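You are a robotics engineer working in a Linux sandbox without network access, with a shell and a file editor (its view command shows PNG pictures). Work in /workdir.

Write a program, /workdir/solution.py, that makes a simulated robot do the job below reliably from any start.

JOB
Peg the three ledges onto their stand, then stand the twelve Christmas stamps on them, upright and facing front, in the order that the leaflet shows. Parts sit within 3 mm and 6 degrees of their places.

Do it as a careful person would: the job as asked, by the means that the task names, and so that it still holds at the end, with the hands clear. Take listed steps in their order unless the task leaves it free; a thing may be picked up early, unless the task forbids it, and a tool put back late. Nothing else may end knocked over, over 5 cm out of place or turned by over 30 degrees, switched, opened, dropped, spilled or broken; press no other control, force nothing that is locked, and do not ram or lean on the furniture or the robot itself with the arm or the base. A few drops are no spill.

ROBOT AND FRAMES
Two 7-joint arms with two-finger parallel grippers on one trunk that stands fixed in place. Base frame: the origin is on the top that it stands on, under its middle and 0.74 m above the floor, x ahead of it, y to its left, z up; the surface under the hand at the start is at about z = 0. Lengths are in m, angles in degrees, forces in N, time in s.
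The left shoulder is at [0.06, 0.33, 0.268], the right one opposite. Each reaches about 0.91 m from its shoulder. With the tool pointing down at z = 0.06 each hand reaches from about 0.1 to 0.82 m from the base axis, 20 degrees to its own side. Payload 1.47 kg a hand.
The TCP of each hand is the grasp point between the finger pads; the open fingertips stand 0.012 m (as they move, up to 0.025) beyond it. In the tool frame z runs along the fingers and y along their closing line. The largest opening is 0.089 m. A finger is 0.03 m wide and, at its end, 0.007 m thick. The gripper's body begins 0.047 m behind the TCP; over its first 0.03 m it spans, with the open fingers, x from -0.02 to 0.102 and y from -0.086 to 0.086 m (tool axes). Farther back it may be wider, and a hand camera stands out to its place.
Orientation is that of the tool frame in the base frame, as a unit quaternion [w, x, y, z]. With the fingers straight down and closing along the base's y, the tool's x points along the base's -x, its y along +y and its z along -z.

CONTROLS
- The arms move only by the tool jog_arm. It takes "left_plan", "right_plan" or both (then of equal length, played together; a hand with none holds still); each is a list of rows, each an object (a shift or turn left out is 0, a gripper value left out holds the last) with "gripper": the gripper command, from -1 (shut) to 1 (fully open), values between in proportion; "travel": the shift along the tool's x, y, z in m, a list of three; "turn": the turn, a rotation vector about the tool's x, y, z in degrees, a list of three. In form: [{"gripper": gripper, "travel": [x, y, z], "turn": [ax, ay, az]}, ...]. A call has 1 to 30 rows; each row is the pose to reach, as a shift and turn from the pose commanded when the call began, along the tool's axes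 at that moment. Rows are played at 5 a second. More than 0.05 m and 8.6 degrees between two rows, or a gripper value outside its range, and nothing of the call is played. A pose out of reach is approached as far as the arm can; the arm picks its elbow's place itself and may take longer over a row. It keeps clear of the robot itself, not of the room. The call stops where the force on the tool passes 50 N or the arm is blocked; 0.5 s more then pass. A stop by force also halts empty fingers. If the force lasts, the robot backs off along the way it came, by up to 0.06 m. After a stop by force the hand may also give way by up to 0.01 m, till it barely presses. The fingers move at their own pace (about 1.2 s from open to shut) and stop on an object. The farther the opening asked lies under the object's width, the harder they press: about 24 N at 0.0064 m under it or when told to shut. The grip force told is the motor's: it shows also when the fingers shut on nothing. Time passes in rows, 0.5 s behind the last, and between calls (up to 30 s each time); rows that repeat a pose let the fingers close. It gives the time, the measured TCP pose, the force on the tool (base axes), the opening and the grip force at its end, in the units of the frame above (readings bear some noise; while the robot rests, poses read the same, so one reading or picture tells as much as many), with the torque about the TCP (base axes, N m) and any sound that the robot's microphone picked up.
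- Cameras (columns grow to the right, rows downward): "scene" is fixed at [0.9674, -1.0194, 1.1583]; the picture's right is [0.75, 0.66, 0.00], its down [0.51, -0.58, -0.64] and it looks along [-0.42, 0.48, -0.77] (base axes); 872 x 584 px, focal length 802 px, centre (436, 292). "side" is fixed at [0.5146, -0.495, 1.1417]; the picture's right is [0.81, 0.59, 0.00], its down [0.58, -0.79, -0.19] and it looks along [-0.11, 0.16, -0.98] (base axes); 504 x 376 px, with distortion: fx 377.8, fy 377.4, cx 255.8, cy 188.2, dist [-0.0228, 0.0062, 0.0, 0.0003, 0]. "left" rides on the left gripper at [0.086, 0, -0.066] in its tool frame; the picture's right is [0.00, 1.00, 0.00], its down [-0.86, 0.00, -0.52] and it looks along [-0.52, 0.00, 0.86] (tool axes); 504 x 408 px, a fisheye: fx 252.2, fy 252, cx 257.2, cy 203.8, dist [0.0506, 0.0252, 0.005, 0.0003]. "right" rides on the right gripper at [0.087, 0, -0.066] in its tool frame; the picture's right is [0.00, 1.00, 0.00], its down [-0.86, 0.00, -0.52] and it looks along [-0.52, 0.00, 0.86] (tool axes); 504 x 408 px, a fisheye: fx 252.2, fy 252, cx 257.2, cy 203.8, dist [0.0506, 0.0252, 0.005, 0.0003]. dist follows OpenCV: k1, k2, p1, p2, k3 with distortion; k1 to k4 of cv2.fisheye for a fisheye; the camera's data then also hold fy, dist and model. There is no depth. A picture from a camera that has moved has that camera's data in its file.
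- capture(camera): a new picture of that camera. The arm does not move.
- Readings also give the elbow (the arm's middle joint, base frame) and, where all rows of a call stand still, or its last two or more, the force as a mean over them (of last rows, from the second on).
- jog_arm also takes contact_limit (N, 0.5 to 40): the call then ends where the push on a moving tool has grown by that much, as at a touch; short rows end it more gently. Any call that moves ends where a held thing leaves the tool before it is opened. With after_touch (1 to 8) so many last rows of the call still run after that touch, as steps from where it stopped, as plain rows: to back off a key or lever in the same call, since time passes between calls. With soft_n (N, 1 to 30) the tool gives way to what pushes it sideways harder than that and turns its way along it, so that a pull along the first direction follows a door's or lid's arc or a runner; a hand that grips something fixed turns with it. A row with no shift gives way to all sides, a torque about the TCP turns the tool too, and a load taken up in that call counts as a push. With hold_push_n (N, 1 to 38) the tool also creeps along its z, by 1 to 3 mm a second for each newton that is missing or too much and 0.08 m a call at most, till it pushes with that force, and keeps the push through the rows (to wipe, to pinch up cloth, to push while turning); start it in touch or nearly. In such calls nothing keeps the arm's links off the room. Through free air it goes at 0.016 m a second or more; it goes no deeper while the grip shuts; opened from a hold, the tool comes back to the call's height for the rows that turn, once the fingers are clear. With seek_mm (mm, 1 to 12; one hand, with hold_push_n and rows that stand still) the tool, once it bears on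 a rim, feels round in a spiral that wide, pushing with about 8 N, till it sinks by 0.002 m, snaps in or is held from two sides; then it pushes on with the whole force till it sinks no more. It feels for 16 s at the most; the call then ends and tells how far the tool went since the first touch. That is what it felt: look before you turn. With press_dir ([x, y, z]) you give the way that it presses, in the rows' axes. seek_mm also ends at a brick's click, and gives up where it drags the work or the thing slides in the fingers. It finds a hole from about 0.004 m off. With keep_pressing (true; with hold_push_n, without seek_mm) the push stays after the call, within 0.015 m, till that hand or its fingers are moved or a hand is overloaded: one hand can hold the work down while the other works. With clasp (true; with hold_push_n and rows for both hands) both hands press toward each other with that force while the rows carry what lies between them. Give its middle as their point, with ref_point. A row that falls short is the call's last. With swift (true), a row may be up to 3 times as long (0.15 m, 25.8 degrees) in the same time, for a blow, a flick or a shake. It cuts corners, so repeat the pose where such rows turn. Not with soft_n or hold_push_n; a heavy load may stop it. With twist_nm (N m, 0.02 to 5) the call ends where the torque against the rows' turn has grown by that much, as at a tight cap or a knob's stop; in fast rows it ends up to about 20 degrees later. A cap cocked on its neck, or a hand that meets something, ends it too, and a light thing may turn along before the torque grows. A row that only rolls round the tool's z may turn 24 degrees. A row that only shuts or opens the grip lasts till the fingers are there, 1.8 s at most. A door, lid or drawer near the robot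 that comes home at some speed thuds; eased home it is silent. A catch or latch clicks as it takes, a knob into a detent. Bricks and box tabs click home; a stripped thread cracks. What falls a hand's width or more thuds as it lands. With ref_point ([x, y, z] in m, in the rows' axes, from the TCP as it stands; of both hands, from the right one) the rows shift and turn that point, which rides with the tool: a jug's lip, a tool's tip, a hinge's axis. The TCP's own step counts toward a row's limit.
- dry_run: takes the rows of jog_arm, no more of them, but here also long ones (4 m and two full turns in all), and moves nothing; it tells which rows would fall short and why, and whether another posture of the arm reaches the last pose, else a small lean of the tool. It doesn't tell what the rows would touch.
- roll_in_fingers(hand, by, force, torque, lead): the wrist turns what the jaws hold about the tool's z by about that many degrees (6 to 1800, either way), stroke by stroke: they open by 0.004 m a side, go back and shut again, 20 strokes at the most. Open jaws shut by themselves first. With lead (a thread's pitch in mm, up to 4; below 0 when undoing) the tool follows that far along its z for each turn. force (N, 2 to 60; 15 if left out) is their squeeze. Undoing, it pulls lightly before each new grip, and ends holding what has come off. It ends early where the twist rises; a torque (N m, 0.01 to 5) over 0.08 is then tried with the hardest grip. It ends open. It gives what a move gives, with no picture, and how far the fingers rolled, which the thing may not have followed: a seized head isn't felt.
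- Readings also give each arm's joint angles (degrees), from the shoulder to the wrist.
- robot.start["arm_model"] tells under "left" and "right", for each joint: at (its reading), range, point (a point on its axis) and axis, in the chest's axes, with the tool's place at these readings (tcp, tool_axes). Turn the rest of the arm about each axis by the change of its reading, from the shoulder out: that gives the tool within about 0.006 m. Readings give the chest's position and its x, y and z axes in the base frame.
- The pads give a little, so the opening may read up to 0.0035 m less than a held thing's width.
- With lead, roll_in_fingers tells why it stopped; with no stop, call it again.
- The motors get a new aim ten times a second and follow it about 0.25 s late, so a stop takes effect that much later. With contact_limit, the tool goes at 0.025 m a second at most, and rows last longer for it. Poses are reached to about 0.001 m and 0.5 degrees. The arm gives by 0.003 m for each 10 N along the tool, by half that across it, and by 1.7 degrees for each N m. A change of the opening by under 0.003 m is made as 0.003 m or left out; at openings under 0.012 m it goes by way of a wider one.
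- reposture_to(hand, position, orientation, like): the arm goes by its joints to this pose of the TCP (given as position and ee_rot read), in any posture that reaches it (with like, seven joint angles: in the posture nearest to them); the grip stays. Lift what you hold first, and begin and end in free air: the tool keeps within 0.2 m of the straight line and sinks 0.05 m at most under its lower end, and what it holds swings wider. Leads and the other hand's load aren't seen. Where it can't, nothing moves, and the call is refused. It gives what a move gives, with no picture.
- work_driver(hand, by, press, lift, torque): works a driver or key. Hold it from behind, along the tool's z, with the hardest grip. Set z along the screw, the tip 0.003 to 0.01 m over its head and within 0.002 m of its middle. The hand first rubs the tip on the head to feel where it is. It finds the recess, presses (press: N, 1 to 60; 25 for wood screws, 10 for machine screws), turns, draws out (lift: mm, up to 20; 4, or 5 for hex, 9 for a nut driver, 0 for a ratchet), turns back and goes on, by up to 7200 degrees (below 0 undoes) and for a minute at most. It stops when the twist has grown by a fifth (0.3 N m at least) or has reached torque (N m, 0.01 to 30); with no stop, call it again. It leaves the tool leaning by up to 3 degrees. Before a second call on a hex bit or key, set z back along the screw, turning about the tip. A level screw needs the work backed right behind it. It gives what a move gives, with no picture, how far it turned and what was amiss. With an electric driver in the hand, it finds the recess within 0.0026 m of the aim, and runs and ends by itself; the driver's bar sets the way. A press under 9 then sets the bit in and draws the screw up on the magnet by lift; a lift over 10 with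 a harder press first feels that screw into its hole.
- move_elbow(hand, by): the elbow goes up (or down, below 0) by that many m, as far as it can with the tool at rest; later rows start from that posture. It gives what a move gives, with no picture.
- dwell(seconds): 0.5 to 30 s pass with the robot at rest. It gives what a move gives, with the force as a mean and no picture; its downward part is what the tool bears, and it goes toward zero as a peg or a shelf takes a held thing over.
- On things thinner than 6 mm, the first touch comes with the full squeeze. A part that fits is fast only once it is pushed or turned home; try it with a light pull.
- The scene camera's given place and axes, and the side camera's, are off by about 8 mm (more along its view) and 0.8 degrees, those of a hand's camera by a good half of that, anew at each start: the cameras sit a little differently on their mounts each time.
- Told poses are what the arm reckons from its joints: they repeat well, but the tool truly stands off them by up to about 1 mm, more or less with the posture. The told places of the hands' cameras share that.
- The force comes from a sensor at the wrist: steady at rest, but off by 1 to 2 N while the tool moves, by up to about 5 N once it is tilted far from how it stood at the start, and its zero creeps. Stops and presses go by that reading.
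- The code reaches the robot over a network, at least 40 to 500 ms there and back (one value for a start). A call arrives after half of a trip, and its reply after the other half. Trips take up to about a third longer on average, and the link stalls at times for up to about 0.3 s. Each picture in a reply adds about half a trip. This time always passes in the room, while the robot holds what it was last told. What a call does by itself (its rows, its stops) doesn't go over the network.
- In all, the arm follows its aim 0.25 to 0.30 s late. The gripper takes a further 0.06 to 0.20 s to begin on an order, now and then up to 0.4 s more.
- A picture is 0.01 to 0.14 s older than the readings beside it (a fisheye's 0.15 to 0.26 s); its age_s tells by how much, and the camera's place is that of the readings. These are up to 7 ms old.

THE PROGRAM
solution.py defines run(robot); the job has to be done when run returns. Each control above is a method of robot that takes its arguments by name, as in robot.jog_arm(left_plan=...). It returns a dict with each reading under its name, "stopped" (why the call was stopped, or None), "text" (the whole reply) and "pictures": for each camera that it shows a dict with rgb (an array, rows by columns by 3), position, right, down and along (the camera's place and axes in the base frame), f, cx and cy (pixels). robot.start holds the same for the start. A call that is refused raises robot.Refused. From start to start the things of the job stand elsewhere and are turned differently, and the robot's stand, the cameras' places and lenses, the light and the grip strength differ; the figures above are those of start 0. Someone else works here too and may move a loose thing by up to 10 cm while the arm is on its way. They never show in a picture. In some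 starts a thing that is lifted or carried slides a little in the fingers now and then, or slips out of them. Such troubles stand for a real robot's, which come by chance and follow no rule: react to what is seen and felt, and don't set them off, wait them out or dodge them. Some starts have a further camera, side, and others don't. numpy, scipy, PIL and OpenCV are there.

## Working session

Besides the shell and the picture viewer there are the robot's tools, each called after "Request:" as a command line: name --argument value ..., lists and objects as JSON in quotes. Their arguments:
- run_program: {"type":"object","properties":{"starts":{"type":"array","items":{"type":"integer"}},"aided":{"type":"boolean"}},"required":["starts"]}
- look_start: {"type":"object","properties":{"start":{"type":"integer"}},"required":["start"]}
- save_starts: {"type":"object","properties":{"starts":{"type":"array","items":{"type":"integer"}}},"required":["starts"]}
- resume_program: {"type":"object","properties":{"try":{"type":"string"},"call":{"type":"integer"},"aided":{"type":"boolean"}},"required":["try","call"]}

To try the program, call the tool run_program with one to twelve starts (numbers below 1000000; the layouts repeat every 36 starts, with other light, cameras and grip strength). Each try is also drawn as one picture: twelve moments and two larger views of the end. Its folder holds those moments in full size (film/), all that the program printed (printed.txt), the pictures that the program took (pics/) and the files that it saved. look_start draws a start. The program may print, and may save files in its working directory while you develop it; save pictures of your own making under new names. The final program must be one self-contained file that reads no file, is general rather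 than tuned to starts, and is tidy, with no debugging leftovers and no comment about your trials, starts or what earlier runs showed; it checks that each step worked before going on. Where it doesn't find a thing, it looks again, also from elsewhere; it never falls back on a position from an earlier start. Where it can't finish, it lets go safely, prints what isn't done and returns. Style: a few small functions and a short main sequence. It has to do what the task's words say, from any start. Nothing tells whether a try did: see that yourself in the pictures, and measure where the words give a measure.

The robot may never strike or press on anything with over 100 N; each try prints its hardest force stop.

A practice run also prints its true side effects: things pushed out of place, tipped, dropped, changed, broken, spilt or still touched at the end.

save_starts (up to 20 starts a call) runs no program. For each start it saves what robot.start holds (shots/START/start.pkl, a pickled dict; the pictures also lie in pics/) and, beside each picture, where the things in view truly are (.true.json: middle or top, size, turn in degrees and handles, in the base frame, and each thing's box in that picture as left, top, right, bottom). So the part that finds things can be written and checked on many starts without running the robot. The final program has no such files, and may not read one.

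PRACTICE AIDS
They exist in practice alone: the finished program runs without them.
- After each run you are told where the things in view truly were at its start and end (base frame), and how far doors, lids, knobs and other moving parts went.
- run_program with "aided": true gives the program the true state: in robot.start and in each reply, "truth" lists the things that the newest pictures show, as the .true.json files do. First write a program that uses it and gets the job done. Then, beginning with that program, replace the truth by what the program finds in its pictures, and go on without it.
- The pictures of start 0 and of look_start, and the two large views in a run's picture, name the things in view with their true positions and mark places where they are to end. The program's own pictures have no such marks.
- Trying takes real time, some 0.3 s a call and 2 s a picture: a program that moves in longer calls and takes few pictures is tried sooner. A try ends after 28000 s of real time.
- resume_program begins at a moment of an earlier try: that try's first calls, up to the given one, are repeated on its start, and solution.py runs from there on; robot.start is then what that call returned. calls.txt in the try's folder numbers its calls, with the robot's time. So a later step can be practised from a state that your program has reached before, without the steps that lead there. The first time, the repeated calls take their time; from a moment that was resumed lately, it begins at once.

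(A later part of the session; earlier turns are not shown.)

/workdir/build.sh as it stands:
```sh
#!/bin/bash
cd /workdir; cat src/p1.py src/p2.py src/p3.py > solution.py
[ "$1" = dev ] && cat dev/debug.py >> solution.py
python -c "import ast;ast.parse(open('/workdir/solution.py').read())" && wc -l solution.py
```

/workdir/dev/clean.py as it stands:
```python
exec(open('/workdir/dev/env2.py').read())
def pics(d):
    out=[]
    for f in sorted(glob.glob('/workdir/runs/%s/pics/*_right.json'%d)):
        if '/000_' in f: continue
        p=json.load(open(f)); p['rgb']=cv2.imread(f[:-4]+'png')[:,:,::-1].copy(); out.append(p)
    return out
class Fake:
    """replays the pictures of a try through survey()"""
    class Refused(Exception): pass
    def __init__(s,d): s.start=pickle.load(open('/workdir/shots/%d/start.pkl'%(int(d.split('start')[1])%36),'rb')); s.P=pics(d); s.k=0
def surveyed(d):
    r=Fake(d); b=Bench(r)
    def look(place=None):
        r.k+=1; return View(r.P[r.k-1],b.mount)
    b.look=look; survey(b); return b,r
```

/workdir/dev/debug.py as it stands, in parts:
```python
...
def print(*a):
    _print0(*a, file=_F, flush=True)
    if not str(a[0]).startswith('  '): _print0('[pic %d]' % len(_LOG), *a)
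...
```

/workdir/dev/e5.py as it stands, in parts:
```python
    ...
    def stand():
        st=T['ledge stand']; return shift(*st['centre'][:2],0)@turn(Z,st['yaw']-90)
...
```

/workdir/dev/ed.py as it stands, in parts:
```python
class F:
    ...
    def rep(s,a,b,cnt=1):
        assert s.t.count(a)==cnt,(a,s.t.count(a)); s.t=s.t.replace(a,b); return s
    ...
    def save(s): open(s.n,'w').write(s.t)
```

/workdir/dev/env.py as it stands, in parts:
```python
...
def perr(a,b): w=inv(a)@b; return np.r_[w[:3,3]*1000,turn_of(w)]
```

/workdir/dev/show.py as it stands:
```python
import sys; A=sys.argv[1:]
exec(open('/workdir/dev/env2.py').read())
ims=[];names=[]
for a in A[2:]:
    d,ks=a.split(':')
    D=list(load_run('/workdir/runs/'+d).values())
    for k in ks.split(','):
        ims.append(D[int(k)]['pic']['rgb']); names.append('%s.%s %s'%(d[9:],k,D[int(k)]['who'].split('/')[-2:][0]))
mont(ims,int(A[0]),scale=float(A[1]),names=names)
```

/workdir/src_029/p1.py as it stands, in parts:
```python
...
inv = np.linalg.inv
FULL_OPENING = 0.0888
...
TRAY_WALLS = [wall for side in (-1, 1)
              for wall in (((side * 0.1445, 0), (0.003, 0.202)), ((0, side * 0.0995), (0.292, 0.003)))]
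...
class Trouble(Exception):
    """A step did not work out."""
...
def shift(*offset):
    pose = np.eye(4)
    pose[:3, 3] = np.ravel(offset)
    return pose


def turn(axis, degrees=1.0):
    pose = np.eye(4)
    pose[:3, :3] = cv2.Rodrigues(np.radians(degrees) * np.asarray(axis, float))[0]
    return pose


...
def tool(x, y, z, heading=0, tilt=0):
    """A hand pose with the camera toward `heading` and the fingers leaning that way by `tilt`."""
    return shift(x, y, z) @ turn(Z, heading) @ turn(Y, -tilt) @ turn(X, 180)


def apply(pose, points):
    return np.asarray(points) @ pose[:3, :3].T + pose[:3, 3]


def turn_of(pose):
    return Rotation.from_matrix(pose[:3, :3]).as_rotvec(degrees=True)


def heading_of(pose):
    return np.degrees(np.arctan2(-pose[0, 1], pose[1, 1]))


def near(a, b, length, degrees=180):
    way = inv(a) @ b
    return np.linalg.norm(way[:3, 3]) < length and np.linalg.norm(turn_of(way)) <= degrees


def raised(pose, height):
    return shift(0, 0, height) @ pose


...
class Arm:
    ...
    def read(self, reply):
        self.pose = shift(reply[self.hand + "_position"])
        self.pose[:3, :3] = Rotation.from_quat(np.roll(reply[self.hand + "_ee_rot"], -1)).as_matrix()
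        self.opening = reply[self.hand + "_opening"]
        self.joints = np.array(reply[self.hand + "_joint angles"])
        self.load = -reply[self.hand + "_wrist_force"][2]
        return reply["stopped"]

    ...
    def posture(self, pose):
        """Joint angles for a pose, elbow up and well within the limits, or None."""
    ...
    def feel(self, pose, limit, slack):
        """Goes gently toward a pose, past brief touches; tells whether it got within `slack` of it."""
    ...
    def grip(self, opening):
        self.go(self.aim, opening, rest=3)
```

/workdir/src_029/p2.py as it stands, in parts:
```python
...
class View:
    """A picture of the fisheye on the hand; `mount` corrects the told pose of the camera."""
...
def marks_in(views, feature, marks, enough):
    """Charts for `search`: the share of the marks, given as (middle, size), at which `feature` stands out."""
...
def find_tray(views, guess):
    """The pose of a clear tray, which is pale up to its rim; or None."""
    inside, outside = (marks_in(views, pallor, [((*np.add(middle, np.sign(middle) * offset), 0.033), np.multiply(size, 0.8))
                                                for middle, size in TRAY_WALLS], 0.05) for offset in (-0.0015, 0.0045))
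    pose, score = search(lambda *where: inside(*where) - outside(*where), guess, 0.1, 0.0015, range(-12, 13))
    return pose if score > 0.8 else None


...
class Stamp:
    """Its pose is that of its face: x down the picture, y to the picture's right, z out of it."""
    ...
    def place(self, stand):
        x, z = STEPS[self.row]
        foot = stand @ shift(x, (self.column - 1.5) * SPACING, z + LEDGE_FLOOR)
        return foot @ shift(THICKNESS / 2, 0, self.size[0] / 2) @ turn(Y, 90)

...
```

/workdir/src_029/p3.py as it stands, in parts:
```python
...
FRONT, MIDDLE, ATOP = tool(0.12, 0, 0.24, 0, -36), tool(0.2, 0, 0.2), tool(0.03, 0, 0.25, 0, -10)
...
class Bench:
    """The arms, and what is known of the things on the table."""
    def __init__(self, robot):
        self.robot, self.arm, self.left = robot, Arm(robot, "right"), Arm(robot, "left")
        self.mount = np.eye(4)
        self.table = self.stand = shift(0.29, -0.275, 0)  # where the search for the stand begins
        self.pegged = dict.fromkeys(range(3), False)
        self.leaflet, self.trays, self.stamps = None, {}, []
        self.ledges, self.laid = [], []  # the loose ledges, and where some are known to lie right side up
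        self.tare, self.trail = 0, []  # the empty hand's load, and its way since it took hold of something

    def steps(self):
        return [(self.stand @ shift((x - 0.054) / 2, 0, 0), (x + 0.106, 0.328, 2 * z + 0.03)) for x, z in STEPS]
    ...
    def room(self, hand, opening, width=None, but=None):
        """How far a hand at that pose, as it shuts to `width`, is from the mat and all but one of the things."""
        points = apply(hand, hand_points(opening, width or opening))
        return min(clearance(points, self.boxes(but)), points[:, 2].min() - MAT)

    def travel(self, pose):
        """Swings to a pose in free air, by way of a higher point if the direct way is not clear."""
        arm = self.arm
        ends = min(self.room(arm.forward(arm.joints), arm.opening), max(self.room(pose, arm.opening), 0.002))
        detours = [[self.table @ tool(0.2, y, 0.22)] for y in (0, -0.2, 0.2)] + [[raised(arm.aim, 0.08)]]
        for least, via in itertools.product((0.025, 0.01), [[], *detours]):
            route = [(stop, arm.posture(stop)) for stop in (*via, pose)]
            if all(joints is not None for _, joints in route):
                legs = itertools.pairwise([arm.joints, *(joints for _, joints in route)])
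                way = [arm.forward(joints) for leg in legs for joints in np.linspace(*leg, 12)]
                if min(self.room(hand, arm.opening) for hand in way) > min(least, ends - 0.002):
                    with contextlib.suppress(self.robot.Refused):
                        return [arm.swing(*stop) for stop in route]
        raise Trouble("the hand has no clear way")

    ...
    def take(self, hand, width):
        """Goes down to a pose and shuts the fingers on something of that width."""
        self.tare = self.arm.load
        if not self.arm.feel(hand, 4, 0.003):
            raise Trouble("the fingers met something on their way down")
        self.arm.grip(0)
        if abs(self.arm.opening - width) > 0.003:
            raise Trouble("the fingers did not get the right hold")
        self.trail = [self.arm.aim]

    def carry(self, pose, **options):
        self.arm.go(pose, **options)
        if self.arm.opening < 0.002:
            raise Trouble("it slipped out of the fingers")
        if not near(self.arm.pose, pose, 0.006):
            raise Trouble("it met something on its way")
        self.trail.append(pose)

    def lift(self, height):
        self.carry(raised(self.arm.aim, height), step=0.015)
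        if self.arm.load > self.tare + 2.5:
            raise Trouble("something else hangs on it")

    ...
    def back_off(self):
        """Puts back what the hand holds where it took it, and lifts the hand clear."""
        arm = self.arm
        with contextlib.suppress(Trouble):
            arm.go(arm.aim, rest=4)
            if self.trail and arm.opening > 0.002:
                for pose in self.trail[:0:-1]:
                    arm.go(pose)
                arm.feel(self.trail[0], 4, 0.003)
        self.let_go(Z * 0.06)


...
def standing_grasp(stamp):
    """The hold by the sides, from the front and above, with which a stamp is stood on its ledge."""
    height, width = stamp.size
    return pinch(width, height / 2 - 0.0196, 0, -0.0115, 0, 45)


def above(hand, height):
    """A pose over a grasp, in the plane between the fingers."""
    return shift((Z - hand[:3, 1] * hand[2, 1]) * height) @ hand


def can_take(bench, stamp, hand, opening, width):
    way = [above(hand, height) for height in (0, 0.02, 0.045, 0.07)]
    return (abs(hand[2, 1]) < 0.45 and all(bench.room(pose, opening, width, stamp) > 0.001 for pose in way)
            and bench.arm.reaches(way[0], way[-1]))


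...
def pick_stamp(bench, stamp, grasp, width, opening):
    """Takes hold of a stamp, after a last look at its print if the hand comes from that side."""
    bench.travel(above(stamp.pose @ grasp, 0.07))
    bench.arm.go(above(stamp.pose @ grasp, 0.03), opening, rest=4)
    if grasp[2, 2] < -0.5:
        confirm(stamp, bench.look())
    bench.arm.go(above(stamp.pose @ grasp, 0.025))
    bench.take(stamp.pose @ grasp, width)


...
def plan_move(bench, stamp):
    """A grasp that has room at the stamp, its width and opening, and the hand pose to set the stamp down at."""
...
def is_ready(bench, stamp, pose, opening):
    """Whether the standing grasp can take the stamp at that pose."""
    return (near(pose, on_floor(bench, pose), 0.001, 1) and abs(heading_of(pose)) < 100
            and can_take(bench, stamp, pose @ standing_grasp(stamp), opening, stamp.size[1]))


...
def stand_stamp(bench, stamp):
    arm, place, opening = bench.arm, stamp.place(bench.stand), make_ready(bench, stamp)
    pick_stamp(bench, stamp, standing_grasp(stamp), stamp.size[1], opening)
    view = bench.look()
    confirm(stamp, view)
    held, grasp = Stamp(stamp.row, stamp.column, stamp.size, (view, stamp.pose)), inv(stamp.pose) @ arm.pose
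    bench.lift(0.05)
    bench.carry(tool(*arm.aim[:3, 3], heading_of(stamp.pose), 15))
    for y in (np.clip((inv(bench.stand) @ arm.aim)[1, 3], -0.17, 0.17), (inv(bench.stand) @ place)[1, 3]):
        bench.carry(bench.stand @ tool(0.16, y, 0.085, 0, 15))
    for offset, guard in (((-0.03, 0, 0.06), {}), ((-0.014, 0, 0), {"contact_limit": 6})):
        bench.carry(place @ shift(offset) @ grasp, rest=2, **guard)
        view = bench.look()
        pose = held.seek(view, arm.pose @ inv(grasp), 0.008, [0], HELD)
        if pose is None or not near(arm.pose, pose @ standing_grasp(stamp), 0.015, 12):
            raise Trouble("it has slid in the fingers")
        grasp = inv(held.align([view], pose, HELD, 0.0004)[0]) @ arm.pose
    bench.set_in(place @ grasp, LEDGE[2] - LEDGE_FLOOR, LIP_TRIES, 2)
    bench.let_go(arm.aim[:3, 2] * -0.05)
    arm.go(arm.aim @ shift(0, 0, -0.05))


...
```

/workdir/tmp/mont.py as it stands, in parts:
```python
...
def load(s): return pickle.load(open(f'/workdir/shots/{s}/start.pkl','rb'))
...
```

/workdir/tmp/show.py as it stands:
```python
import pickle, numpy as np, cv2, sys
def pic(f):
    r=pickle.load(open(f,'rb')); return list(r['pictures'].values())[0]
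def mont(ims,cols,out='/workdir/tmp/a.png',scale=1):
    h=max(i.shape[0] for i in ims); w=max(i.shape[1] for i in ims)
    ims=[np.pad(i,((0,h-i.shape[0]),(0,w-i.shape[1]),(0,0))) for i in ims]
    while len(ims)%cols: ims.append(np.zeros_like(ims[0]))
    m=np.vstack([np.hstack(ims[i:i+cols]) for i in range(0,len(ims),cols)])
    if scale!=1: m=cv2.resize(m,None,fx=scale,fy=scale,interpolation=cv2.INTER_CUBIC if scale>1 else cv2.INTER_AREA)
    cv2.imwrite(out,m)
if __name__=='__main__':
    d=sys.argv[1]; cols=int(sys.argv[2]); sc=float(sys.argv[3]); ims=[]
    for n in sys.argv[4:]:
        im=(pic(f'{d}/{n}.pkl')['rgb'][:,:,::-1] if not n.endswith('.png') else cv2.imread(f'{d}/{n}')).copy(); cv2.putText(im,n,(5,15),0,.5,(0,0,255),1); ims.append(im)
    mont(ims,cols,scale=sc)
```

View /workdir/tmp/a.png

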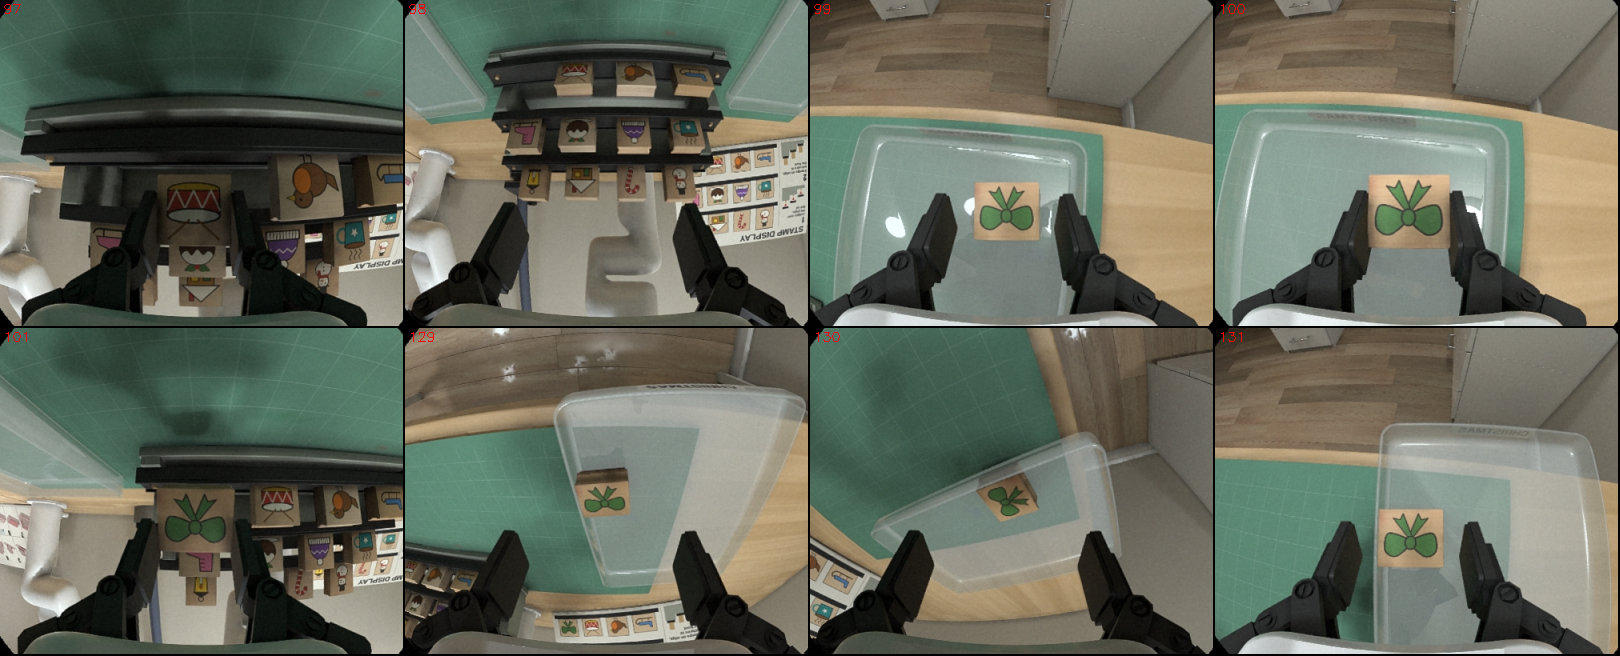

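```bash
cd /workdir && cat > /tmp/t.py <<'E'
exec(open('/workdir/dev/clean.py').read())
b,r=surveyed('030_start61'); pickle.dump((b.mount,b.table,b.trays),open('/tmp/b61.pkl','wb'))
print({k:(apply(inv(b.table),t[:3,3]),heading_of(inv(b.table)@t)) for k,t in b.trays.items()})
idx=list(range(102,110))
mont([r.P[k]['rgb'] for k in idx],4,scale=0.8,names=idx)
_s=search
def search(*a):
    x=_s(*a); print(perr(a[1],x[0]),x[1]); return x
V=[View(r.P[k],b.mount) for k in range(102,112)]
for k,v in enumerate(V): print(102+k,apply(inv(b.table),v.pose[:3,3]))
E
python /tmp/t.py
```

```text
{1: (array([0.12, 0.3 , 0.  ]), np.float64(0.9999999999999997)), -1: (array([ 0.12, -0.31,  0.  ]), np.float64(0.9999999999999997))}
102 [ 0.23 -0.01  0.24]
103 [ 0.29 -0.01  0.26]
104 [ 0.29 -0.01  0.34]
105 [ 0.35 -0.01  0.31]
106 [ 0.19 -0.32  0.24]
107 [ 0.23 -0.21  0.24]
108 [ 0.21 -0.29  0.24]
109 [ 0.35 -0.35  0.17]
110 [ 0.28 -0.23  0.17]
111 [ 0.23 -0.35  0.18]
```

View /workdir/tmp/a.png

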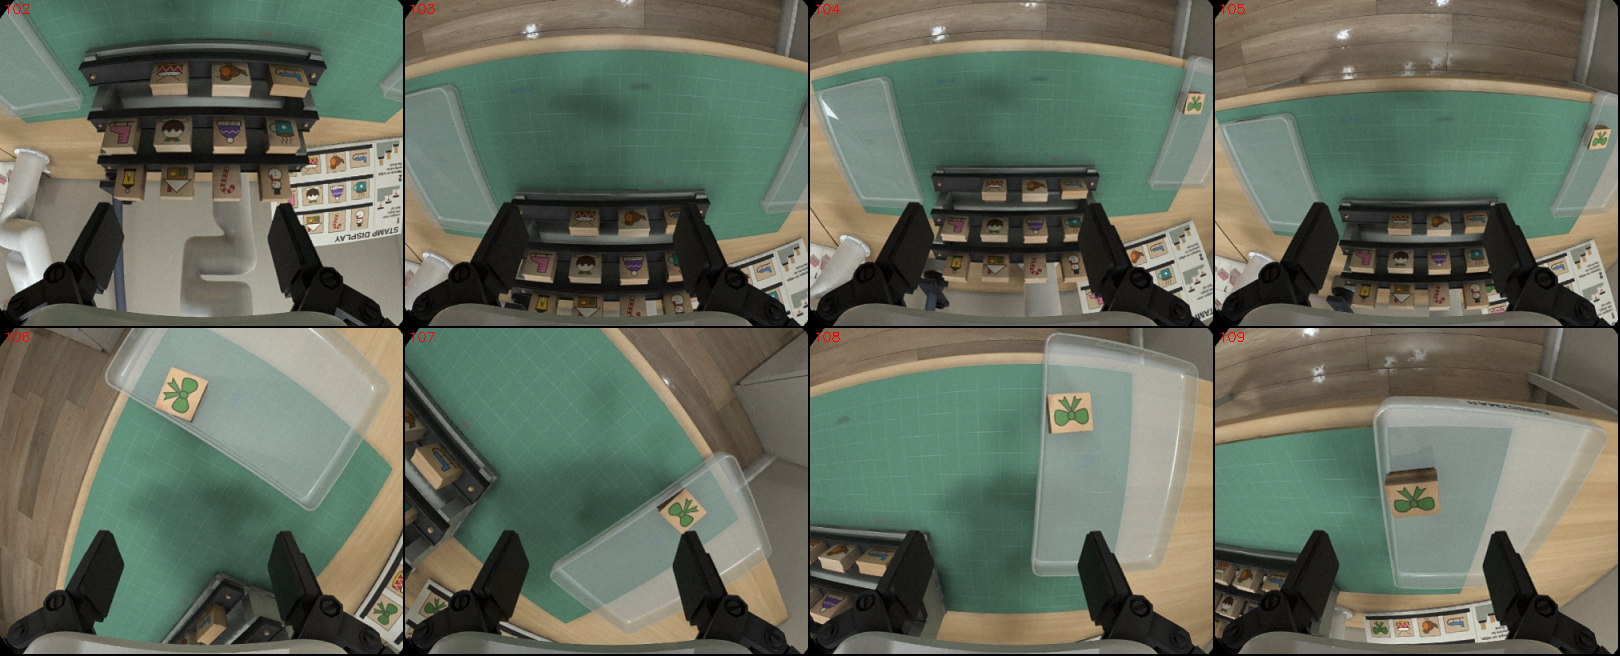

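```bash
cd /workdir && cat > /tmp/t.py <<'E'
exec(open('/workdir/dev/clean.py').read())
M,T,trays=pickle.load(open('/tmp/b61.pkl','rb')); P=pics('030_start61')
views=[View(P[k],M) for k in (106,107,108)]
def tray(views,guess,reach):
    inside, outside = (marks_in(views, pallor, [((*np.add(middle, np.sign(middle) * offset), 0.033), np.multiply(size, 0.8)) for middle, size in TRAY_WALLS], 0.05) for offset in (-0.0015, 0.0045))
    return search(lambda *where: inside(*where) - outside(*where), guess, reach, 0.0015, range(-12, 13))
for reach in (0.1,0.15):
    t=time.time(); p,s=tray(views,T@shift(0.12,-0.3,0),reach); print(perr(trays[-1],p),s,time.time()-t)
b,r=surveyed('030_start63'); b.ledges=[]; b.pegged={}
pickle.dump((b.mount,b.table,b.stand,b.trays,b.leaflet,[(s.row,s.column,s.size,s.pose) for s in b.stamps]),open('/workdir/tmp/b63.pkl','wb'))
for s in b.stamps[:3]: s.pose=s.place(b.stand)
a=b.arm; a.aim=a.pose=b.stand@FRONT; a.joints=a.posture(a.pose); s=b.stamps[3]
print([is_ready(b,s,s.pose,s.size[1]+m) for m in (0.016,0.008)])
pose=above(s.pose@standing_grasp(s),0.07); print([b.room(above(s.pose@standing_grasp(s),h),o) for h in (0,.07,.1,.15) for o in (0.0888,0.058)])
E
python /tmp/t.py
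```

```text
[ 44.87 -80.63   0.     0.     0.    -3.  ] 1.1132567 5.854213714599609
[  43.62 -104.6     0.      0.      0.     -3.  ] 1.7614031 10.597680807113647
[True, True]
[np.float64(-0.009734534213456353), np.float64(0.005619100893027779), np.float64(-0.002601753985755073), np.float64(0.007263958842075979), np.float64(0.026173373024938787), np.float64(0.028344822855619713), np.float64(0.0604071202632993), np.float64(0.06883382827486588)]
```

```bash
cd /workdir && cat > /tmp/e.py <<'E'
exec(open('/workdir/dev/ed.py').read())
F('src/p2.py').rep("guess, 0.1, 0.0015, range(-12, 13))","guess, 0.14, 0.0015, range(-12, 13))").save()
F('src/p3.py').rep('''        detours = [[self.table @ tool(0.2, y, 0.22)] for y in (0, -0.2, 0.2)] + [[raised(arm.aim, 0.08)]]
        for least, via in itertools.product((0.025, 0.01), [[], *detours]):
''','''        detours = [[], *([self.table @ tool(0.2, y, 0.22)] for y in (0, -0.2, 0.2))]
        detours += [[raised(arm.aim, 0.06), *via, raised(pose, 0.06)] for via in detours]
        for least, via in itertools.product((0.025, 0.01), detours):
''').rep('''                for pose in self.trail[:0:-1]:
                    arm.go(pose)
''','''                for pose in self.trail[:0:-1]:
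                    arm.go(raised(pose, 0.02))
''').rep('''    bench.travel(above(stamp.pose @ grasp, 0.07))
    bench.arm.go(above(stamp.pose @ grasp, 0.03), opening, rest=4)
''','''    bench.arm.grip(opening)
    bench.travel(above(stamp.pose @ grasp, 0.07))
    bench.arm.go(above(stamp.pose @ grasp, 0.03), rest=3)
''').rep('''    bench.lift(0.05)
    bench.carry(tool(''','''    bench.lift(0.06)
    bench.carry(tool(''').rep("tool(0.16, y, 0.085, 0, 15)","tool(0.16, y, 0.1, 0, 15)"
).rep('''        self.tare = self.arm.load
        if not self.arm.feel(hand, 4, 0.003):''','''        self.tare, self.missed = self.arm.load, hand
        if not self.arm.feel(hand, 4, 0.003):''').rep('''            raise Trouble("the fingers did not get the right hold")
        self.trail = [self.arm.aim]
''','''            raise Trouble("the fingers did not get the right hold")
        self.trail, self.missed = [self.arm.aim], None
''').rep('''since it took hold of something
''','''since it took hold of something
        self.missed = None  # the hand's pose at the last grasp, if that failed
''').rep('''def can_take(bench, stamp, hand, opening, width):
''','''def can_take(bench, stamp, hand, opening, width):
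    """Whether a grasp has room, is in reach, and is not by the sides at which the last one failed."""
    if bench.missed is not None and near(hand, bench.missed, 0.03) and abs(hand[:3, 1] @ bench.missed[:3, 1]) > 0.9:
        return False
''').save()
E
python /tmp/e.py && cat > dev/sim1.py <<'E'
exec(open('/workdir/dev/env2.py').read())
class R:
    class Refused(Exception): pass
    start=pickle.load(open('/workdir/shots/0/start.pkl','rb'))
M,T,S,trays,leaf,st=pickle.load(open('/workdir/tmp/b63.pkl','rb')); T0=shift(0.327,-0.265,0)
rng=np.random.default_rng(int(sys.argv[1]))
for trial in range(int(sys.argv[2])):
    b=Bench(R); a=b.arm; B=shift(rng.uniform(.236,.334),rng.uniform(-.337,-.215),0); W=B@inv(T0)
    d=(rng.uniform(-.04,.03),rng.uniform(-.033,.033),rng.uniform(-6,6)); b.stand=B@shift(*d[:2],0)@turn(Z,d[2]); b.table=b.stand if rng.random()<.5 else B
    b.trays={k:W@t for k,t in trays.items()}; b.leaflet=W@leaf
    for r,c,size,pose in st: s=Stamp(r,c,size,None); s.pose=W@pose; b.stamps.append(s)
    a.aim=a.pose=b.stand@FRONT; a.joints=a.posture(a.pose); out=[]; cur=[None]
    def swing(p,q): a.aim=a.pose=p; a.joints=q
    def go(p,opening=None,**k):
        if opening is not None: a.opening=max(opening,cur[0].size[1])
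        w=inv(a.aim)@p
        m=min(b.room(a.aim@shift(w[:3,3]*f)@turn(turn_of(w)*f),a.opening,None,cur[0]) for f in np.linspace(0,1,8))
        if m<0: out.append('hit%d:%s %.0f'%(b.stamps.index(cur[0]),sys._getframe(1).f_code.co_name,m*1000))
        a.aim=a.pose=p
    a.swing,a.go=swing,go
    for s in b.stamps:
        cur[0]=s
        try:
            o=[o for o in s.size[1]+np.array([.016,.008]) if is_ready(b,s,s.pose,o)]
            if not o:
                g,w,op,hand=plan_move(b,s); out.append('bring%d'%b.stamps.index(s)); a.grip(op); b.travel(above(s.pose@g,0.07)); a.go(s.pose@g); a.opening=w; s.pose=None; b.lift(.07); b.travel(raised(hand,.07)); s.pose=hand@inv(g); o=[s.size[1]+.016]
            g=standing_grasp(s); place=s.place(b.stand); a.grip(o[0]); b.travel(above(s.pose@g,0.07)); a.go(s.pose@g); a.grip(0); b.lift(.06)
            b.carry(tool(*a.aim[:3,3],heading_of(s.pose),15))
            for y in (np.clip((inv(b.stand)@a.aim)[1,3],-.17,.17),(inv(b.stand)@place)[1,3]): b.carry(b.stand@tool(.16,y,.1,0,15))
            for off in ((-.03,0,.06),(-.014,0,0),(0,0,0)): b.carry(place@shift(off)@g)
            a.go(a.aim@shift(0,0,-.1)); s.pose=place; a.joints=a.posture(a.aim); b.travel(b.stand@FRONT); a.opening=FULL_OPENING
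        except Trouble as t: out.append('%s %s'%(s,t))
    print(B[:2,3],np.round(d,3),out,flush=True)
E
(OMP_NUM_THREADS=1 timeout 500 python dev/sim1.py 1 14 > /tmp/s1.txt 2>&1 &  OMP_NUM_THREADS=1 timeout 500 python dev/sim1.py 2 14 > /tmp/s2.txt 2>&1; wait); cat /tmp/s1.txt /tmp/s2.txt | cut -c1-200
```

```text
[ 0.29 -0.22] [-0.03  0.03 -2.26] ['bring3', 'bring8']
[ 0.32 -0.29] [-0.   -0.03  3.04] ['bring8']
[ 0.27 -0.24] [-0.02 -0.   -4.39] ['bring8']
[ 0.26 -0.3 ] [ 0.01 -0.01 -0.18] []
[ 0.33 -0.25] [-0.   -0.01 -4.07] []
[ 0.29 -0.32] [0.   0.02 1.36] []
[ 0.24 -0.27] [-0.01 -0.03  1.7 ] ['bring8']
[ 0.29 -0.31] [0.02 0.   0.13] []
[ 0.25 -0.24] [ 0.01  0.02 -3.7 ] ['bring8']
[ 0.25 -0.33] [0.02 0.02 4.52] []
[ 0.26 -0.34] [0.01 0.01 4.03] []
[ 0.26 -0.26] [ 0.02  0.03 -4.19] ['bring1', 'bring3', 'bring8']
[ 0.32 -0.29] [ 0.   -0.03  2.08] ['bring8']
[ 0.32 -0.23] [ 0.01 -0.02  3.22] ['bring8']
[ 0.26 -0.3 ] [ 0.02 -0.03  1.2 ] ['bring8']
[ 0.25 -0.33] [-0.02  0.01  0.75] []
[ 0.28 -0.26] [-0.01  0.01  5.61] ['bring8']
[ 0.27 -0.31] [-0.02  0.    4.7 ] []
[ 0.27 -0.22] [-0.01  0.01 -4.71] ['bring8']
[ 0.26 -0.23] [0.01 0.02 1.73] ['bring8']
[ 0.29 -0.26] [ 0.02 -0.    4.71] ['bring8']
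[ 0.32 -0.28] [ 0.01 -0.01  0.27] []
[ 0.25 -0.33] [ 0.01 -0.    4.77] []
[ 0.27 -0.22] [ 0.    0.02 -1.11] ['bring8']
[ 0.25 -0.31] [ 0.   -0.03 -5.76] ['bring8']
[ 0.25 -0.28] [-0.01  0.01  0.05] ['bring8']
[ 0.31 -0.27] [0.   0.   5.58] []
[ 0.3  -0.27] [-0.04 -0.01  5.13] []
```

```bash
cd /workdir && cat dev/x_drop.py dev/x_drop3.py | cut -c1-240; ./build.sh dev && cat dev/x_drop.py dev/x_drop3.py >> solution.py
```

```text
# ---- experiment: drop every stamp somewhere on its way, and take pictures of it
import random as _random
_DROP = dict(left=None)
_ga0 = _Proxy.__getattr__
def _ga(s, name):
    f = _ga0(s, name)
    if name != 'jog_arm': return f
    def call(**k):
        rows = k.get('right_plan')
        if rows and _DROP['left'] is not None and s.bench.trail and _DROP.get('from', 'carry') in _chain():
            if _DROP['left'] < len(rows):
                n = _DROP['left']; _DROP['left'] = None
                g = 2 * (s.bench.arm.opening + 0.005) / FULL_OPENING - 1
                rows = [dict(r) for r in rows[:n + 3]]
                for r in rows[n:]: r['gripper'] = g
                r = f(right_plan=rows); p = apply(inv(s.bench.stand), r['right_position']) * 1000
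                r = dict(f(right_plan=[{'gripper': g}, {'gripper': -1}, {'gripper': -1}])); r['stopped'] = 'INJ z%.0f' % p[2]
                return r
            _DROP['left'] -= len(rows)
        return f(**k)
    return call
_Proxy.__getattr__ = _ga
def _run0(robot):
    bench = Bench(robot); bench.left.go(PARKED, step=0.04)
    survey(bench)
    for row in (2, 1, 0): persist(bench, peg_ledge, ledge_is_on, row, 5)
    bench.ledges = []
    rnd = _random.Random(int(robot.start['right_position'][0] * 1e6) + int(robot.start['pictures']['right']['rgb'].sum()))
    for i, stamp in enumerate(bench.stamps):
        _DROP['left'] = rnd.randint(3, 30) if i % 3 == 0 else rnd.randint(12, 40) if i % 3 == 1 else None
        if not persist(bench, stand_stamp, stamp_is_on, stamp, 3):
            t = _T[_NAMES[i]][0]; print('FAILED', i, (apply(inv(bench.stand), t['centre']) * 1000).round(), t['yaw'], t['tilt']); return
_hunt0 = hunt
def hunt(bench, stamp):
    try: _hunt0(bench, stamp)
    finally:
        t = _T[_NAMES[stamp.row * 4 + stamp.column]][0]; print('at', (apply(inv(bench.stand), t['centre']) * 1000).round(), t['tilt'], 'est', None if stamp.pose is None else '%.0f' % np.degrees(np.arccos(stamp.pose[2, 2])))
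1154 solution.py
```

Request:
run_program --starts '[63,61,70,51]' --aided true

```text
start 63: the program ran to its end; ended at 1028 s after 435 calls; force stops 0; side effects: none; picture: runs/032_start63/film.png
truly, at the start (base frame, m): ledge stand middle [0.329, -0.248, 0.07], turned 86.0 degrees; stamp ledge middle [0.588, -0.269, 0.015], turned 90.0 degrees; stamp ledge middle [0.522, -0.265, 0.015], turned 90.0 degrees; stamp ledge middle [0.456, -0.261, 0.015], turned 90.0 degrees; sled stamp middle [0.363, -0.527, 0.023], turned 84.0 degrees; robin stamp middle [0.537, 0.083, 0.023], turned 91.0 degrees; drum stamp middle [0.45, -0.527, 0.023], turned 91.0 degrees; bow stamp middle [0.537, -0.613, 0.023], turned 96.0 degrees; cocoa stamp middle [0.45, -0.613, 0.023], turned 91.0 degrees; wool hat stamp middle [0.363, 0.083, 0.023], turned 92.0 degrees; pudding stamp middle [0.537, -0.527, 0.023], turned 96.0 degrees; skate stamp middle [0.537, -0.003, 0.023], turned 95.0 degrees; snowman stamp middle [0.45, 0.083, 0.023], turned 84.0 degrees; candy cane stamp middle [0.45, -0.003, 0.023], turned 96.0 degrees; cottage stamp middle [0.363, -0.613, 0.023], turned 91.0 degrees; lantern stamp middle [0.363, -0.003, 0.023], turned 90.0 degrees
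truly, at the end (base frame, m): ledge stand middle [0.329, -0.248, 0.07], turned 86.0 degrees; stamp ledge middle [0.277, -0.243, 0.125], turned 86.0 degrees; stamp ledge middle [0.33, -0.248, 0.08], turned 86.0 degrees; stamp ledge middle [0.384, -0.252, 0.035], turned 86.0 degrees; sled stamp middle [0.363, -0.527, 0.023], turned 84.0 degrees; robin stamp middle [0.537, 0.083, 0.023], turned 91.0 degrees; drum stamp middle [0.45, -0.527, 0.023], turned 91.0 degrees; bow stamp middle [0.537, -0.613, 0.023], turned 96.0 degrees; cocoa stamp middle [0.45, -0.613, 0.023], turned 91.0 degrees; wool hat stamp middle [0.363, 0.083, 0.023], turned 92.0 degrees; pudding stamp middle [0.537, -0.527, 0.023], turned 96.0 degrees; skate stamp middle [0.537, -0.003, 0.023], turned 95.0 degrees; snowman stamp middle [0.269, -0.349, 0.156], turned 85.0 degrees; candy cane stamp middle [0.274, -0.279, 0.155], turned 86.0 degrees; cottage stamp middle [0.279, -0.208, 0.154], turned 85.0 degrees; lantern stamp middle [0.528, -0.275, 0.019], turned 175.0 degrees
[pic 32] stand_stamp stamp 1 of row 1: INJ z100
[pic 38] at [146. 173.  19.] 90 est 0
[pic 48] stand_stamp stamp 2 of row 1: INJ z196
[pic 62] at [ 134. -177.   33.] 0 est 90
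[pic 77] stand_stamp stamp 4 of row 1: INJ z100
[pic 83] at [ 58. 217.  23.] 90 est 0
[pic 84] stand_stamp stamp 4 of row 1: stopped (right hand): the held thing left the tool; the commanded pose is now the measured one
[pic 95] at [ 57. 216.  29.] 90 est 37
[pic 100] stand_stamp stamp 4 of row 1: stopped in row 4 (right hand): the held thing left the tool; the commanded pose is now the measured one
[pic 101] FAILED 3 [200. -11.  19.] 175.0 90
[pic 101] END cpu 265.462528089

start 61: the program ran to its end; ended at 1655 s after 926 calls; force stops 0; side effects: none; picture: runs/032_start61/film.png
truly, at the start (base frame, m): ledge stand middle [0.332, -0.26, 0.07], turned 90.0 degrees; stamp ledge middle [0.593, -0.262, 0.015], turned 90.0 degrees; stamp ledge middle [0.527, -0.258, 0.015], turned 90.0 degrees; stamp ledge middle [0.461, -0.255, 0.015], turned 90.0 degrees; sled stamp middle [0.37, -0.522, 0.023], turned 85.0 degrees; robin stamp middle [0.54, 0.09, 0.023], turned 91.0 degrees; drum stamp middle [0.457, -0.521, 0.023], turned 91.0 degrees; bow stamp middle [0.545, -0.606, 0.023], turned 96.0 degrees; cocoa stamp middle [0.458, -0.607, 0.023], turned 91.0 degrees; wool hat stamp middle [0.366, 0.088, 0.023], turned 93.0 degrees; pudding stamp middle [0.544, -0.52, 0.023], turned 96.0 degrees; skate stamp middle [0.541, 0.004, 0.023], turned 95.0 degrees; snowman stamp middle [0.453, 0.089, 0.023], turned 84.0 degrees; candy cane stamp middle [0.454, 0.003, 0.023], turned 96.0 degrees; cottage stamp middle [0.371, -0.608, 0.023], turned 92.0 degrees; lantern stamp middle [0.367, 0.002, 0.023], turned 91.0 degrees
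truly, at the end (base frame, m): ledge stand middle [0.332, -0.26, 0.07], turned 90.0 degrees; stamp ledge middle [0.279, -0.26, 0.125], turned 90.0 degrees; stamp ledge middle [0.333, -0.259, 0.08], turned 90.0 degrees; stamp ledge middle [0.387, -0.259, 0.035], turned 90.0 degrees; sled stamp middle [0.388, -0.365, 0.058], turned 90.0 degrees; robin stamp middle [0.387, -0.295, 0.06], turned 90.0 degrees; drum stamp middle [0.387, -0.224, 0.059], turned 90.0 degrees; bow stamp middle [0.386, -0.152, 0.06], turned 90.0 degrees; cocoa stamp middle [0.333, -0.365, 0.107], turned 90.0 degrees; wool hat stamp middle [0.333, -0.295, 0.107], turned 90.0 degrees; pudding stamp middle [0.333, -0.224, 0.106], turned 90.0 degrees; skate stamp middle [0.334, -0.153, 0.108], turned 90.0 degrees; snowman stamp middle [0.279, -0.365, 0.156], turned 90.0 degrees; candy cane stamp middle [0.28, -0.295, 0.155], turned 90.0 degrees; cottage stamp middle [0.279, -0.224, 0.154], turned 90.0 degrees; lantern stamp middle [0.279, -0.153, 0.156], turned 90.0 degrees
[pic 32] stand_stamp stamp 1 of row 1: INJ z100
[pic 43] at [121. 347.  23.] 90 est 0
[pic 50] stand_stamp stamp 2 of row 1: INJ z100
[pic 56] at [149. 104.  19.] 90 est 0
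[pic 71] stand_stamp stamp 4 of row 1: INJ z101
[pic 82] at [ 33. 260.  23.] 90 est 0
[pic 89] stand_stamp stamp 1 of row 2: stopped in row 5 (right hand): the held thing left the tool; the commanded pose is now the measured one
[pic 98] at [ 124. -348.   23.] 90 est 0
[pic 100] stand_stamp stamp 1 of row 2: INJ z132
[pic 106] at [ 111. -111.   19.] 90 est 0
[pic 121] stand_stamp stamp 3 of row 2: INJ z100
[pic 127] at [154.  13.  19.] 90 est 0
[pic 128] stand_stamp stamp 3 of row 2: stopped (right hand): the held thing left the tool; the commanded pose is now the measured one
[pic 134] at [155.  12.  19.] 90 est 0
[pic 144] stand_stamp stamp 4 of row 2: INJ z100
[pic 150] at [152. 151.  19.] 90 est 0
[pic 151] stand_stamp stamp 4 of row 2: stopped (right hand): the held thing left the tool; the commanded pose is now the measured one
[pic 157] at [191.  52.  19.] 90 est 0
[pic 169] stand_stamp stamp 2 of row 3: INJ z100
[pic 175] at [156.  91.  19.] 90 est 0
[pic 176] stand_stamp stamp 2 of row 3: stopped in row 5 (right hand): the held thing left the tool; the commanded pose is now the measured one
[pic 182] at [155.  92.  19.] 90 est 0
[pic 192] stand_stamp stamp 3 of row 3: INJ z100
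[pic 198] at [150.  29.  19.] 90 est 0
[pic 211] END cpu 358.08962118

start 70: the program ran to its end; ended at 1187 s after 517 calls; force stops 0; side effects: none; picture: runs/032_start70/film.png
truly, at the start (base frame, m): ledge stand middle [0.236, -0.218, 0.07], turned 90.0 degrees; stamp ledge middle [0.497, -0.221, 0.015], turned 90.0 degrees; stamp ledge middle [0.431, -0.217, 0.015], turned 90.0 degrees; stamp ledge middle [0.365, -0.213, 0.015], turned 90.0 degrees; sled stamp middle [0.272, -0.48, 0.023], turned 85.0 degrees; robin stamp middle [0.446, 0.131, 0.023], turned 91.0 degrees; drum stamp middle [0.359, -0.479, 0.023], turned 91.0 degrees; bow stamp middle [0.446, -0.565, 0.023], turned 96.0 degrees; cocoa stamp middle [0.359, -0.565, 0.023], turned 91.0 degrees; wool hat stamp middle [0.272, 0.13, 0.023], turned 92.0 degrees; pudding stamp middle [0.446, -0.479, 0.023], turned 96.0 degrees; skate stamp middle [0.446, 0.045, 0.023], turned 95.0 degrees; snowman stamp middle [0.359, 0.131, 0.023], turned 84.0 degrees; candy cane stamp middle [0.359, 0.045, 0.023], turned 96.0 degrees; cottage stamp middle [0.272, -0.566, 0.023], turned 92.0 degrees; lantern stamp middle [0.272, 0.044, 0.023], turned 90.0 degrees
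truly, at the end (base frame, m): ledge stand middle [0.236, -0.218, 0.07], turned 90.0 degrees; stamp ledge middle [0.183, -0.217, 0.125], turned 90.0 degrees; stamp ledge middle [0.237, -0.217, 0.08], turned 90.0 degrees; stamp ledge middle [0.291, -0.218, 0.035], turned 90.0 degrees; sled stamp middle [0.272, -0.48, 0.023], turned 85.0 degrees; robin stamp middle [0.446, 0.131, 0.023], turned 91.0 degrees; drum stamp middle [0.359, -0.479, 0.023], turned 91.0 degrees; bow stamp middle [0.446, -0.565, 0.023], turned 96.0 degrees; cocoa stamp middle [0.359, -0.565, 0.023], turned 91.0 degrees; wool hat stamp middle [0.272, 0.13, 0.023], turned 92.0 degrees; pudding stamp middle [0.446, -0.479, 0.023], turned 96.0 degrees; skate stamp middle [0.446, 0.045, 0.023], turned 95.0 degrees; snowman stamp middle [0.183, -0.324, 0.156], turned 90.0 degrees; candy cane stamp middle [0.183, -0.253, 0.155], turned 90.0 degrees; cottage stamp middle [0.183, -0.182, 0.154], turned 90.0 degrees; lantern stamp middle [0.249, 0.031, 0.032], turned -172.0 degrees
[pic 32] stand_stamp stamp 1 of row 1: INJ z100
[pic 43] at [122. 309.  33.] 90 est 90
[pic 52] stand_stamp stamp 2 of row 1: INJ z100
[pic 58] at [151. 174.  19.] 90 est 0
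[pic 67] stand_stamp stamp 3 of row 1: it has moved
[pic 78] at [  67. -351.   23.] 90 est 0
[pic 85] stand_stamp stamp 4 of row 1: INJ z195
[pic 106] at [ 13. 248.  32.] 90 est None
[pic 106] stand_stamp stamp 4 of row 1: it was not found
[pic 131] at [ 13. 248.  32.] 90 est None
[pic 131] stand_stamp stamp 4 of row 1: it was not found
[pic 132] FAILED 3 [ 13. 248.  32.] -172.0 90
[pic 132] END cpu 472.316107003

start 51: the program ran to its end; ended at 1343 s after 763 calls; force stops 0; side effects: none; picture: runs/032_start51/film.png
truly, at the start (base frame, m): ledge stand middle [0.287, -0.337, 0.07], turned 90.0 degrees; stamp ledge middle [0.548, -0.341, 0.015], turned 90.0 degrees; stamp ledge middle [0.482, -0.337, 0.015], turned 90.0 degrees; stamp ledge middle [0.416, -0.333, 0.015], turned 90.0 degrees; sled stamp middle [0.322, -0.599, 0.023], turned 84.0 degrees; robin stamp middle [0.497, 0.011, 0.023], turned 91.0 degrees; drum stamp middle [0.409, -0.599, 0.023], turned 91.0 degrees; bow stamp middle [0.496, -0.685, 0.023], turned 96.0 degrees; cocoa stamp middle [0.409, -0.685, 0.023], turned 91.0 degrees; wool hat stamp middle [0.323, 0.011, 0.023], turned 92.0 degrees; pudding stamp middle [0.496, -0.599, 0.023], turned 96.0 degrees; skate stamp middle [0.497, -0.075, 0.023], turned 94.0 degrees; snowman stamp middle [0.41, 0.011, 0.023], turned 84.0 degrees; candy cane stamp middle [0.41, -0.075, 0.023], turned 96.0 degrees; cottage stamp middle [0.322, -0.685, 0.023], turned 91.0 degrees; lantern stamp middle [0.323, -0.075, 0.023], turned 90.0 degrees
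truly, at the end (base frame, m): ledge stand middle [0.287, -0.337, 0.07], turned 90.0 degrees; stamp ledge middle [0.234, -0.336, 0.125], turned 90.0 degrees; stamp ledge middle [0.287, -0.336, 0.08], turned 90.0 degrees; stamp ledge middle [0.342, -0.337, 0.035], turned 90.0 degrees; sled stamp middle [0.343, -0.443, 0.058], turned 90.0 degrees; robin stamp middle [0.343, -0.371, 0.06], turned 90.0 degrees; drum stamp middle [0.343, -0.3, 0.059], turned 90.0 degrees; bow stamp middle [0.343, -0.23, 0.06], turned 90.0 degrees; cocoa stamp middle [0.289, -0.443, 0.107], turned 90.0 degrees; wool hat stamp middle [0.289, -0.371, 0.107], turned 90.0 degrees; pudding stamp middle [0.289, -0.3, 0.106], turned 90.0 degrees; skate stamp middle [0.289, -0.229, 0.108], turned 90.0 degrees; snowman stamp middle [0.235, -0.442, 0.156], turned 90.0 degrees; candy cane stamp middle [0.235, -0.371, 0.155], turned 90.0 degrees; cottage stamp middle [0.234, -0.3, 0.154], turned 90.0 degrees; lantern stamp middle [0.234, -0.229, 0.156], turned 90.0 degrees
[pic 32] stand_stamp stamp 1 of row 1: INJ z100
[pic 40] at [107. 337.  23.] 90 est 0
[pic 47] stand_stamp stamp 2 of row 1: INJ z100
[pic 53] at [149. -28.  19.] 90 est 0
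[pic 68] stand_stamp stamp 4 of row 1: INJ z195
[pic 74] at [124.  42.  19.] 90 est 0
[pic 94] stand_stamp stamp 3 of row 2: INJ z119
[pic 100] at [140.  31.  19.] 90 est 0
[pic 110] stand_stamp stamp 4 of row 2: INJ z100
[pic 116] at [150. 158.  19.] 90 est 0
[pic 131] stand_stamp stamp 2 of row 3: INJ z100
[pic 137] at [152.  69.  19.] 90 est 0
[pic 147] stand_stamp stamp 3 of row 3: INJ z100
[pic 153] at [154. -10.  19.] 90 est 0
[pic 166] END cpu 210.495875663
```

```bash
cd /workdir && grep -n "pic 08[5-9]\|pic 09\|pic 10[0-6]\|SPOT stamp 4" runs/032_start70/dbg.txt | cut -c1-170 | head -40; python dev/show.py 4 0.8 032_start70:89,90,94,95,96,97,98,99
```

```text
643:  [pic 085 call 368] stamp_is_on/glance_at_stand/look
651:  [pic 086 call 371] stand_stamp/make_ready/hunt/hunt/look
654:  [pic 087 call 374] stand_stamp/make_ready/hunt/hunt/look
657:  [pic 088 call 377] stand_stamp/make_ready/hunt/hunt/look
660:  [pic 089 call 380] stand_stamp/make_ready/hunt/hunt/look
663:  [pic 090 call 383] stand_stamp/make_ready/hunt/hunt/look
673:  [pic 091 call 386] stand_stamp/make_ready/hunt/hunt/look
676:  [pic 092 call 389] stand_stamp/make_ready/hunt/hunt/look
679:  [pic 093 call 392] stand_stamp/make_ready/hunt/hunt/look
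696:  [pic 094 call 395] stand_stamp/make_ready/hunt/hunt/examine/look
699:  [pic 095 call 398] stand_stamp/make_ready/hunt/hunt/examine/look
700:    SPOT stamp 4 of row 1 2 like 0.61 tilt 74 err [9.38 3.65 5.08] point err [-10.73  14.47 -10.  ]
703:  [pic 096 call 401] stand_stamp/make_ready/hunt/hunt/examine/look
704:    SPOT stamp 4 of row 1 3 like 0.85 tilt 55 err [ 18.52   2.82 -15.23] point err [-10.73  14.47 -10.  ]
708:  [pic 097 call 405] stand_stamp/make_ready/hunt/hunt/examine/look
709:    SPOT stamp 4 of row 1 4 like 0.55 tilt 107 err [  2.63  -7.8  -18.36] point err [-10.73  14.47 -10.  ]
712:  [pic 098 call 408] stand_stamp/make_ready/hunt/hunt/examine/look
715:  [pic 099 call 411] stand_stamp/make_ready/hunt/hunt/examine/look
718:  [pic 100 call 414] stand_stamp/make_ready/hunt/hunt/examine/look
719:    SPOT stamp 4 of row 1 2 like 0.45 tilt 85 err [ -77.4  -656.89  -16.15] point err [ -44.09 -625.48  -10.  ]
722:  [pic 101 call 417] stand_stamp/make_ready/hunt/hunt/examine/look
723:    SPOT stamp 4 of row 1 3 like 0.44 tilt 53 err [ -48.1  -629.57  -45.79] point err [ -44.09 -625.48  -10.  ]
726:  [pic 102 call 420] stand_stamp/make_ready/hunt/hunt/examine/look
727:    SPOT stamp 4 of row 1 4 like 0.44 tilt 112 err [ -19.22 -615.96   -1.8 ] point err [ -44.09 -625.48  -10.  ]
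730:  [pic 103 call 423] stand_stamp/make_ready/hunt/hunt/examine/look
733:  [pic 104 call 426] stand_stamp/make_ready/hunt/hunt/examine/look
734:    SPOT stamp 4 of row 1 2 like 0.53 tilt 91 err [ -50.25 -173.71  133.13] point err [ -77.68 -152.91  110.  ]
737:  [pic 105 call 429] stand_stamp/make_ready/hunt/hunt/examine/look
738:    SPOT stamp 4 of row 1 3 like 0.53 tilt 91 err [ -50.25 -173.71  133.13] point err [ -77.68 -152.91  110.  ]
746:  [pic 106 call 435] stamp_is_on/glance_at_stand/look
802:    SPOT stamp 4 of row 1 2 like 0.61 tilt 74 err [6.51 2.89 1.76] point err [-10.74  14.21 -10.  ]
806:    SPOT stamp 4 of row 1 3 like 0.84 tilt 55 err [ 18.9    1.34 -13.48] point err [-10.74  14.21 -10.  ]
811:    SPOT stamp 4 of row 1 4 like 0.55 tilt 82 err [-16.93  -7.28 -29.82] point err [-10.74  14.21 -10.  ]
818:    SPOT stamp 4 of row 1 2 like 0.55 tilt 46 err [  3.09 -90.2   67.75] point err [ -11.05 -116.32   62.  ]
823:    SPOT stamp 4 of row 1 3 like 0.52 tilt 51 err [   9.7  -147.92   86.79] point err [ -11.05 -116.32   62.  ]
828:    SPOT stamp 4 of row 1 4 like 0.51 tilt 77 err [ -28.25 -111.64   86.63] point err [ -11.05 -116.32   62.  ]
839:    SPOT stamp 4 of row 1 2 like 0.46 tilt 52 err [  -4.04 -625.82  -14.07] point err [ -44.33 -625.52  -10.  ]
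843:    SPOT stamp 4 of row 1 3 like 0.46 tilt 63 err [ -40.2  -620.05  -22.78] point err [ -44.33 -625.52  -10.  ]
847:    SPOT stamp 4 of row 1 4 like 0.43 tilt 85 err [ -52.57 -636.89  -20.87] point err [ -44.33 -625.52  -10.  ]
854:    SPOT stamp 4 of row 1 2 like 0.47 tilt 90 err [ -81.53 -189.73   94.76] point err [ -83.65 -150.75  110.  ]
```

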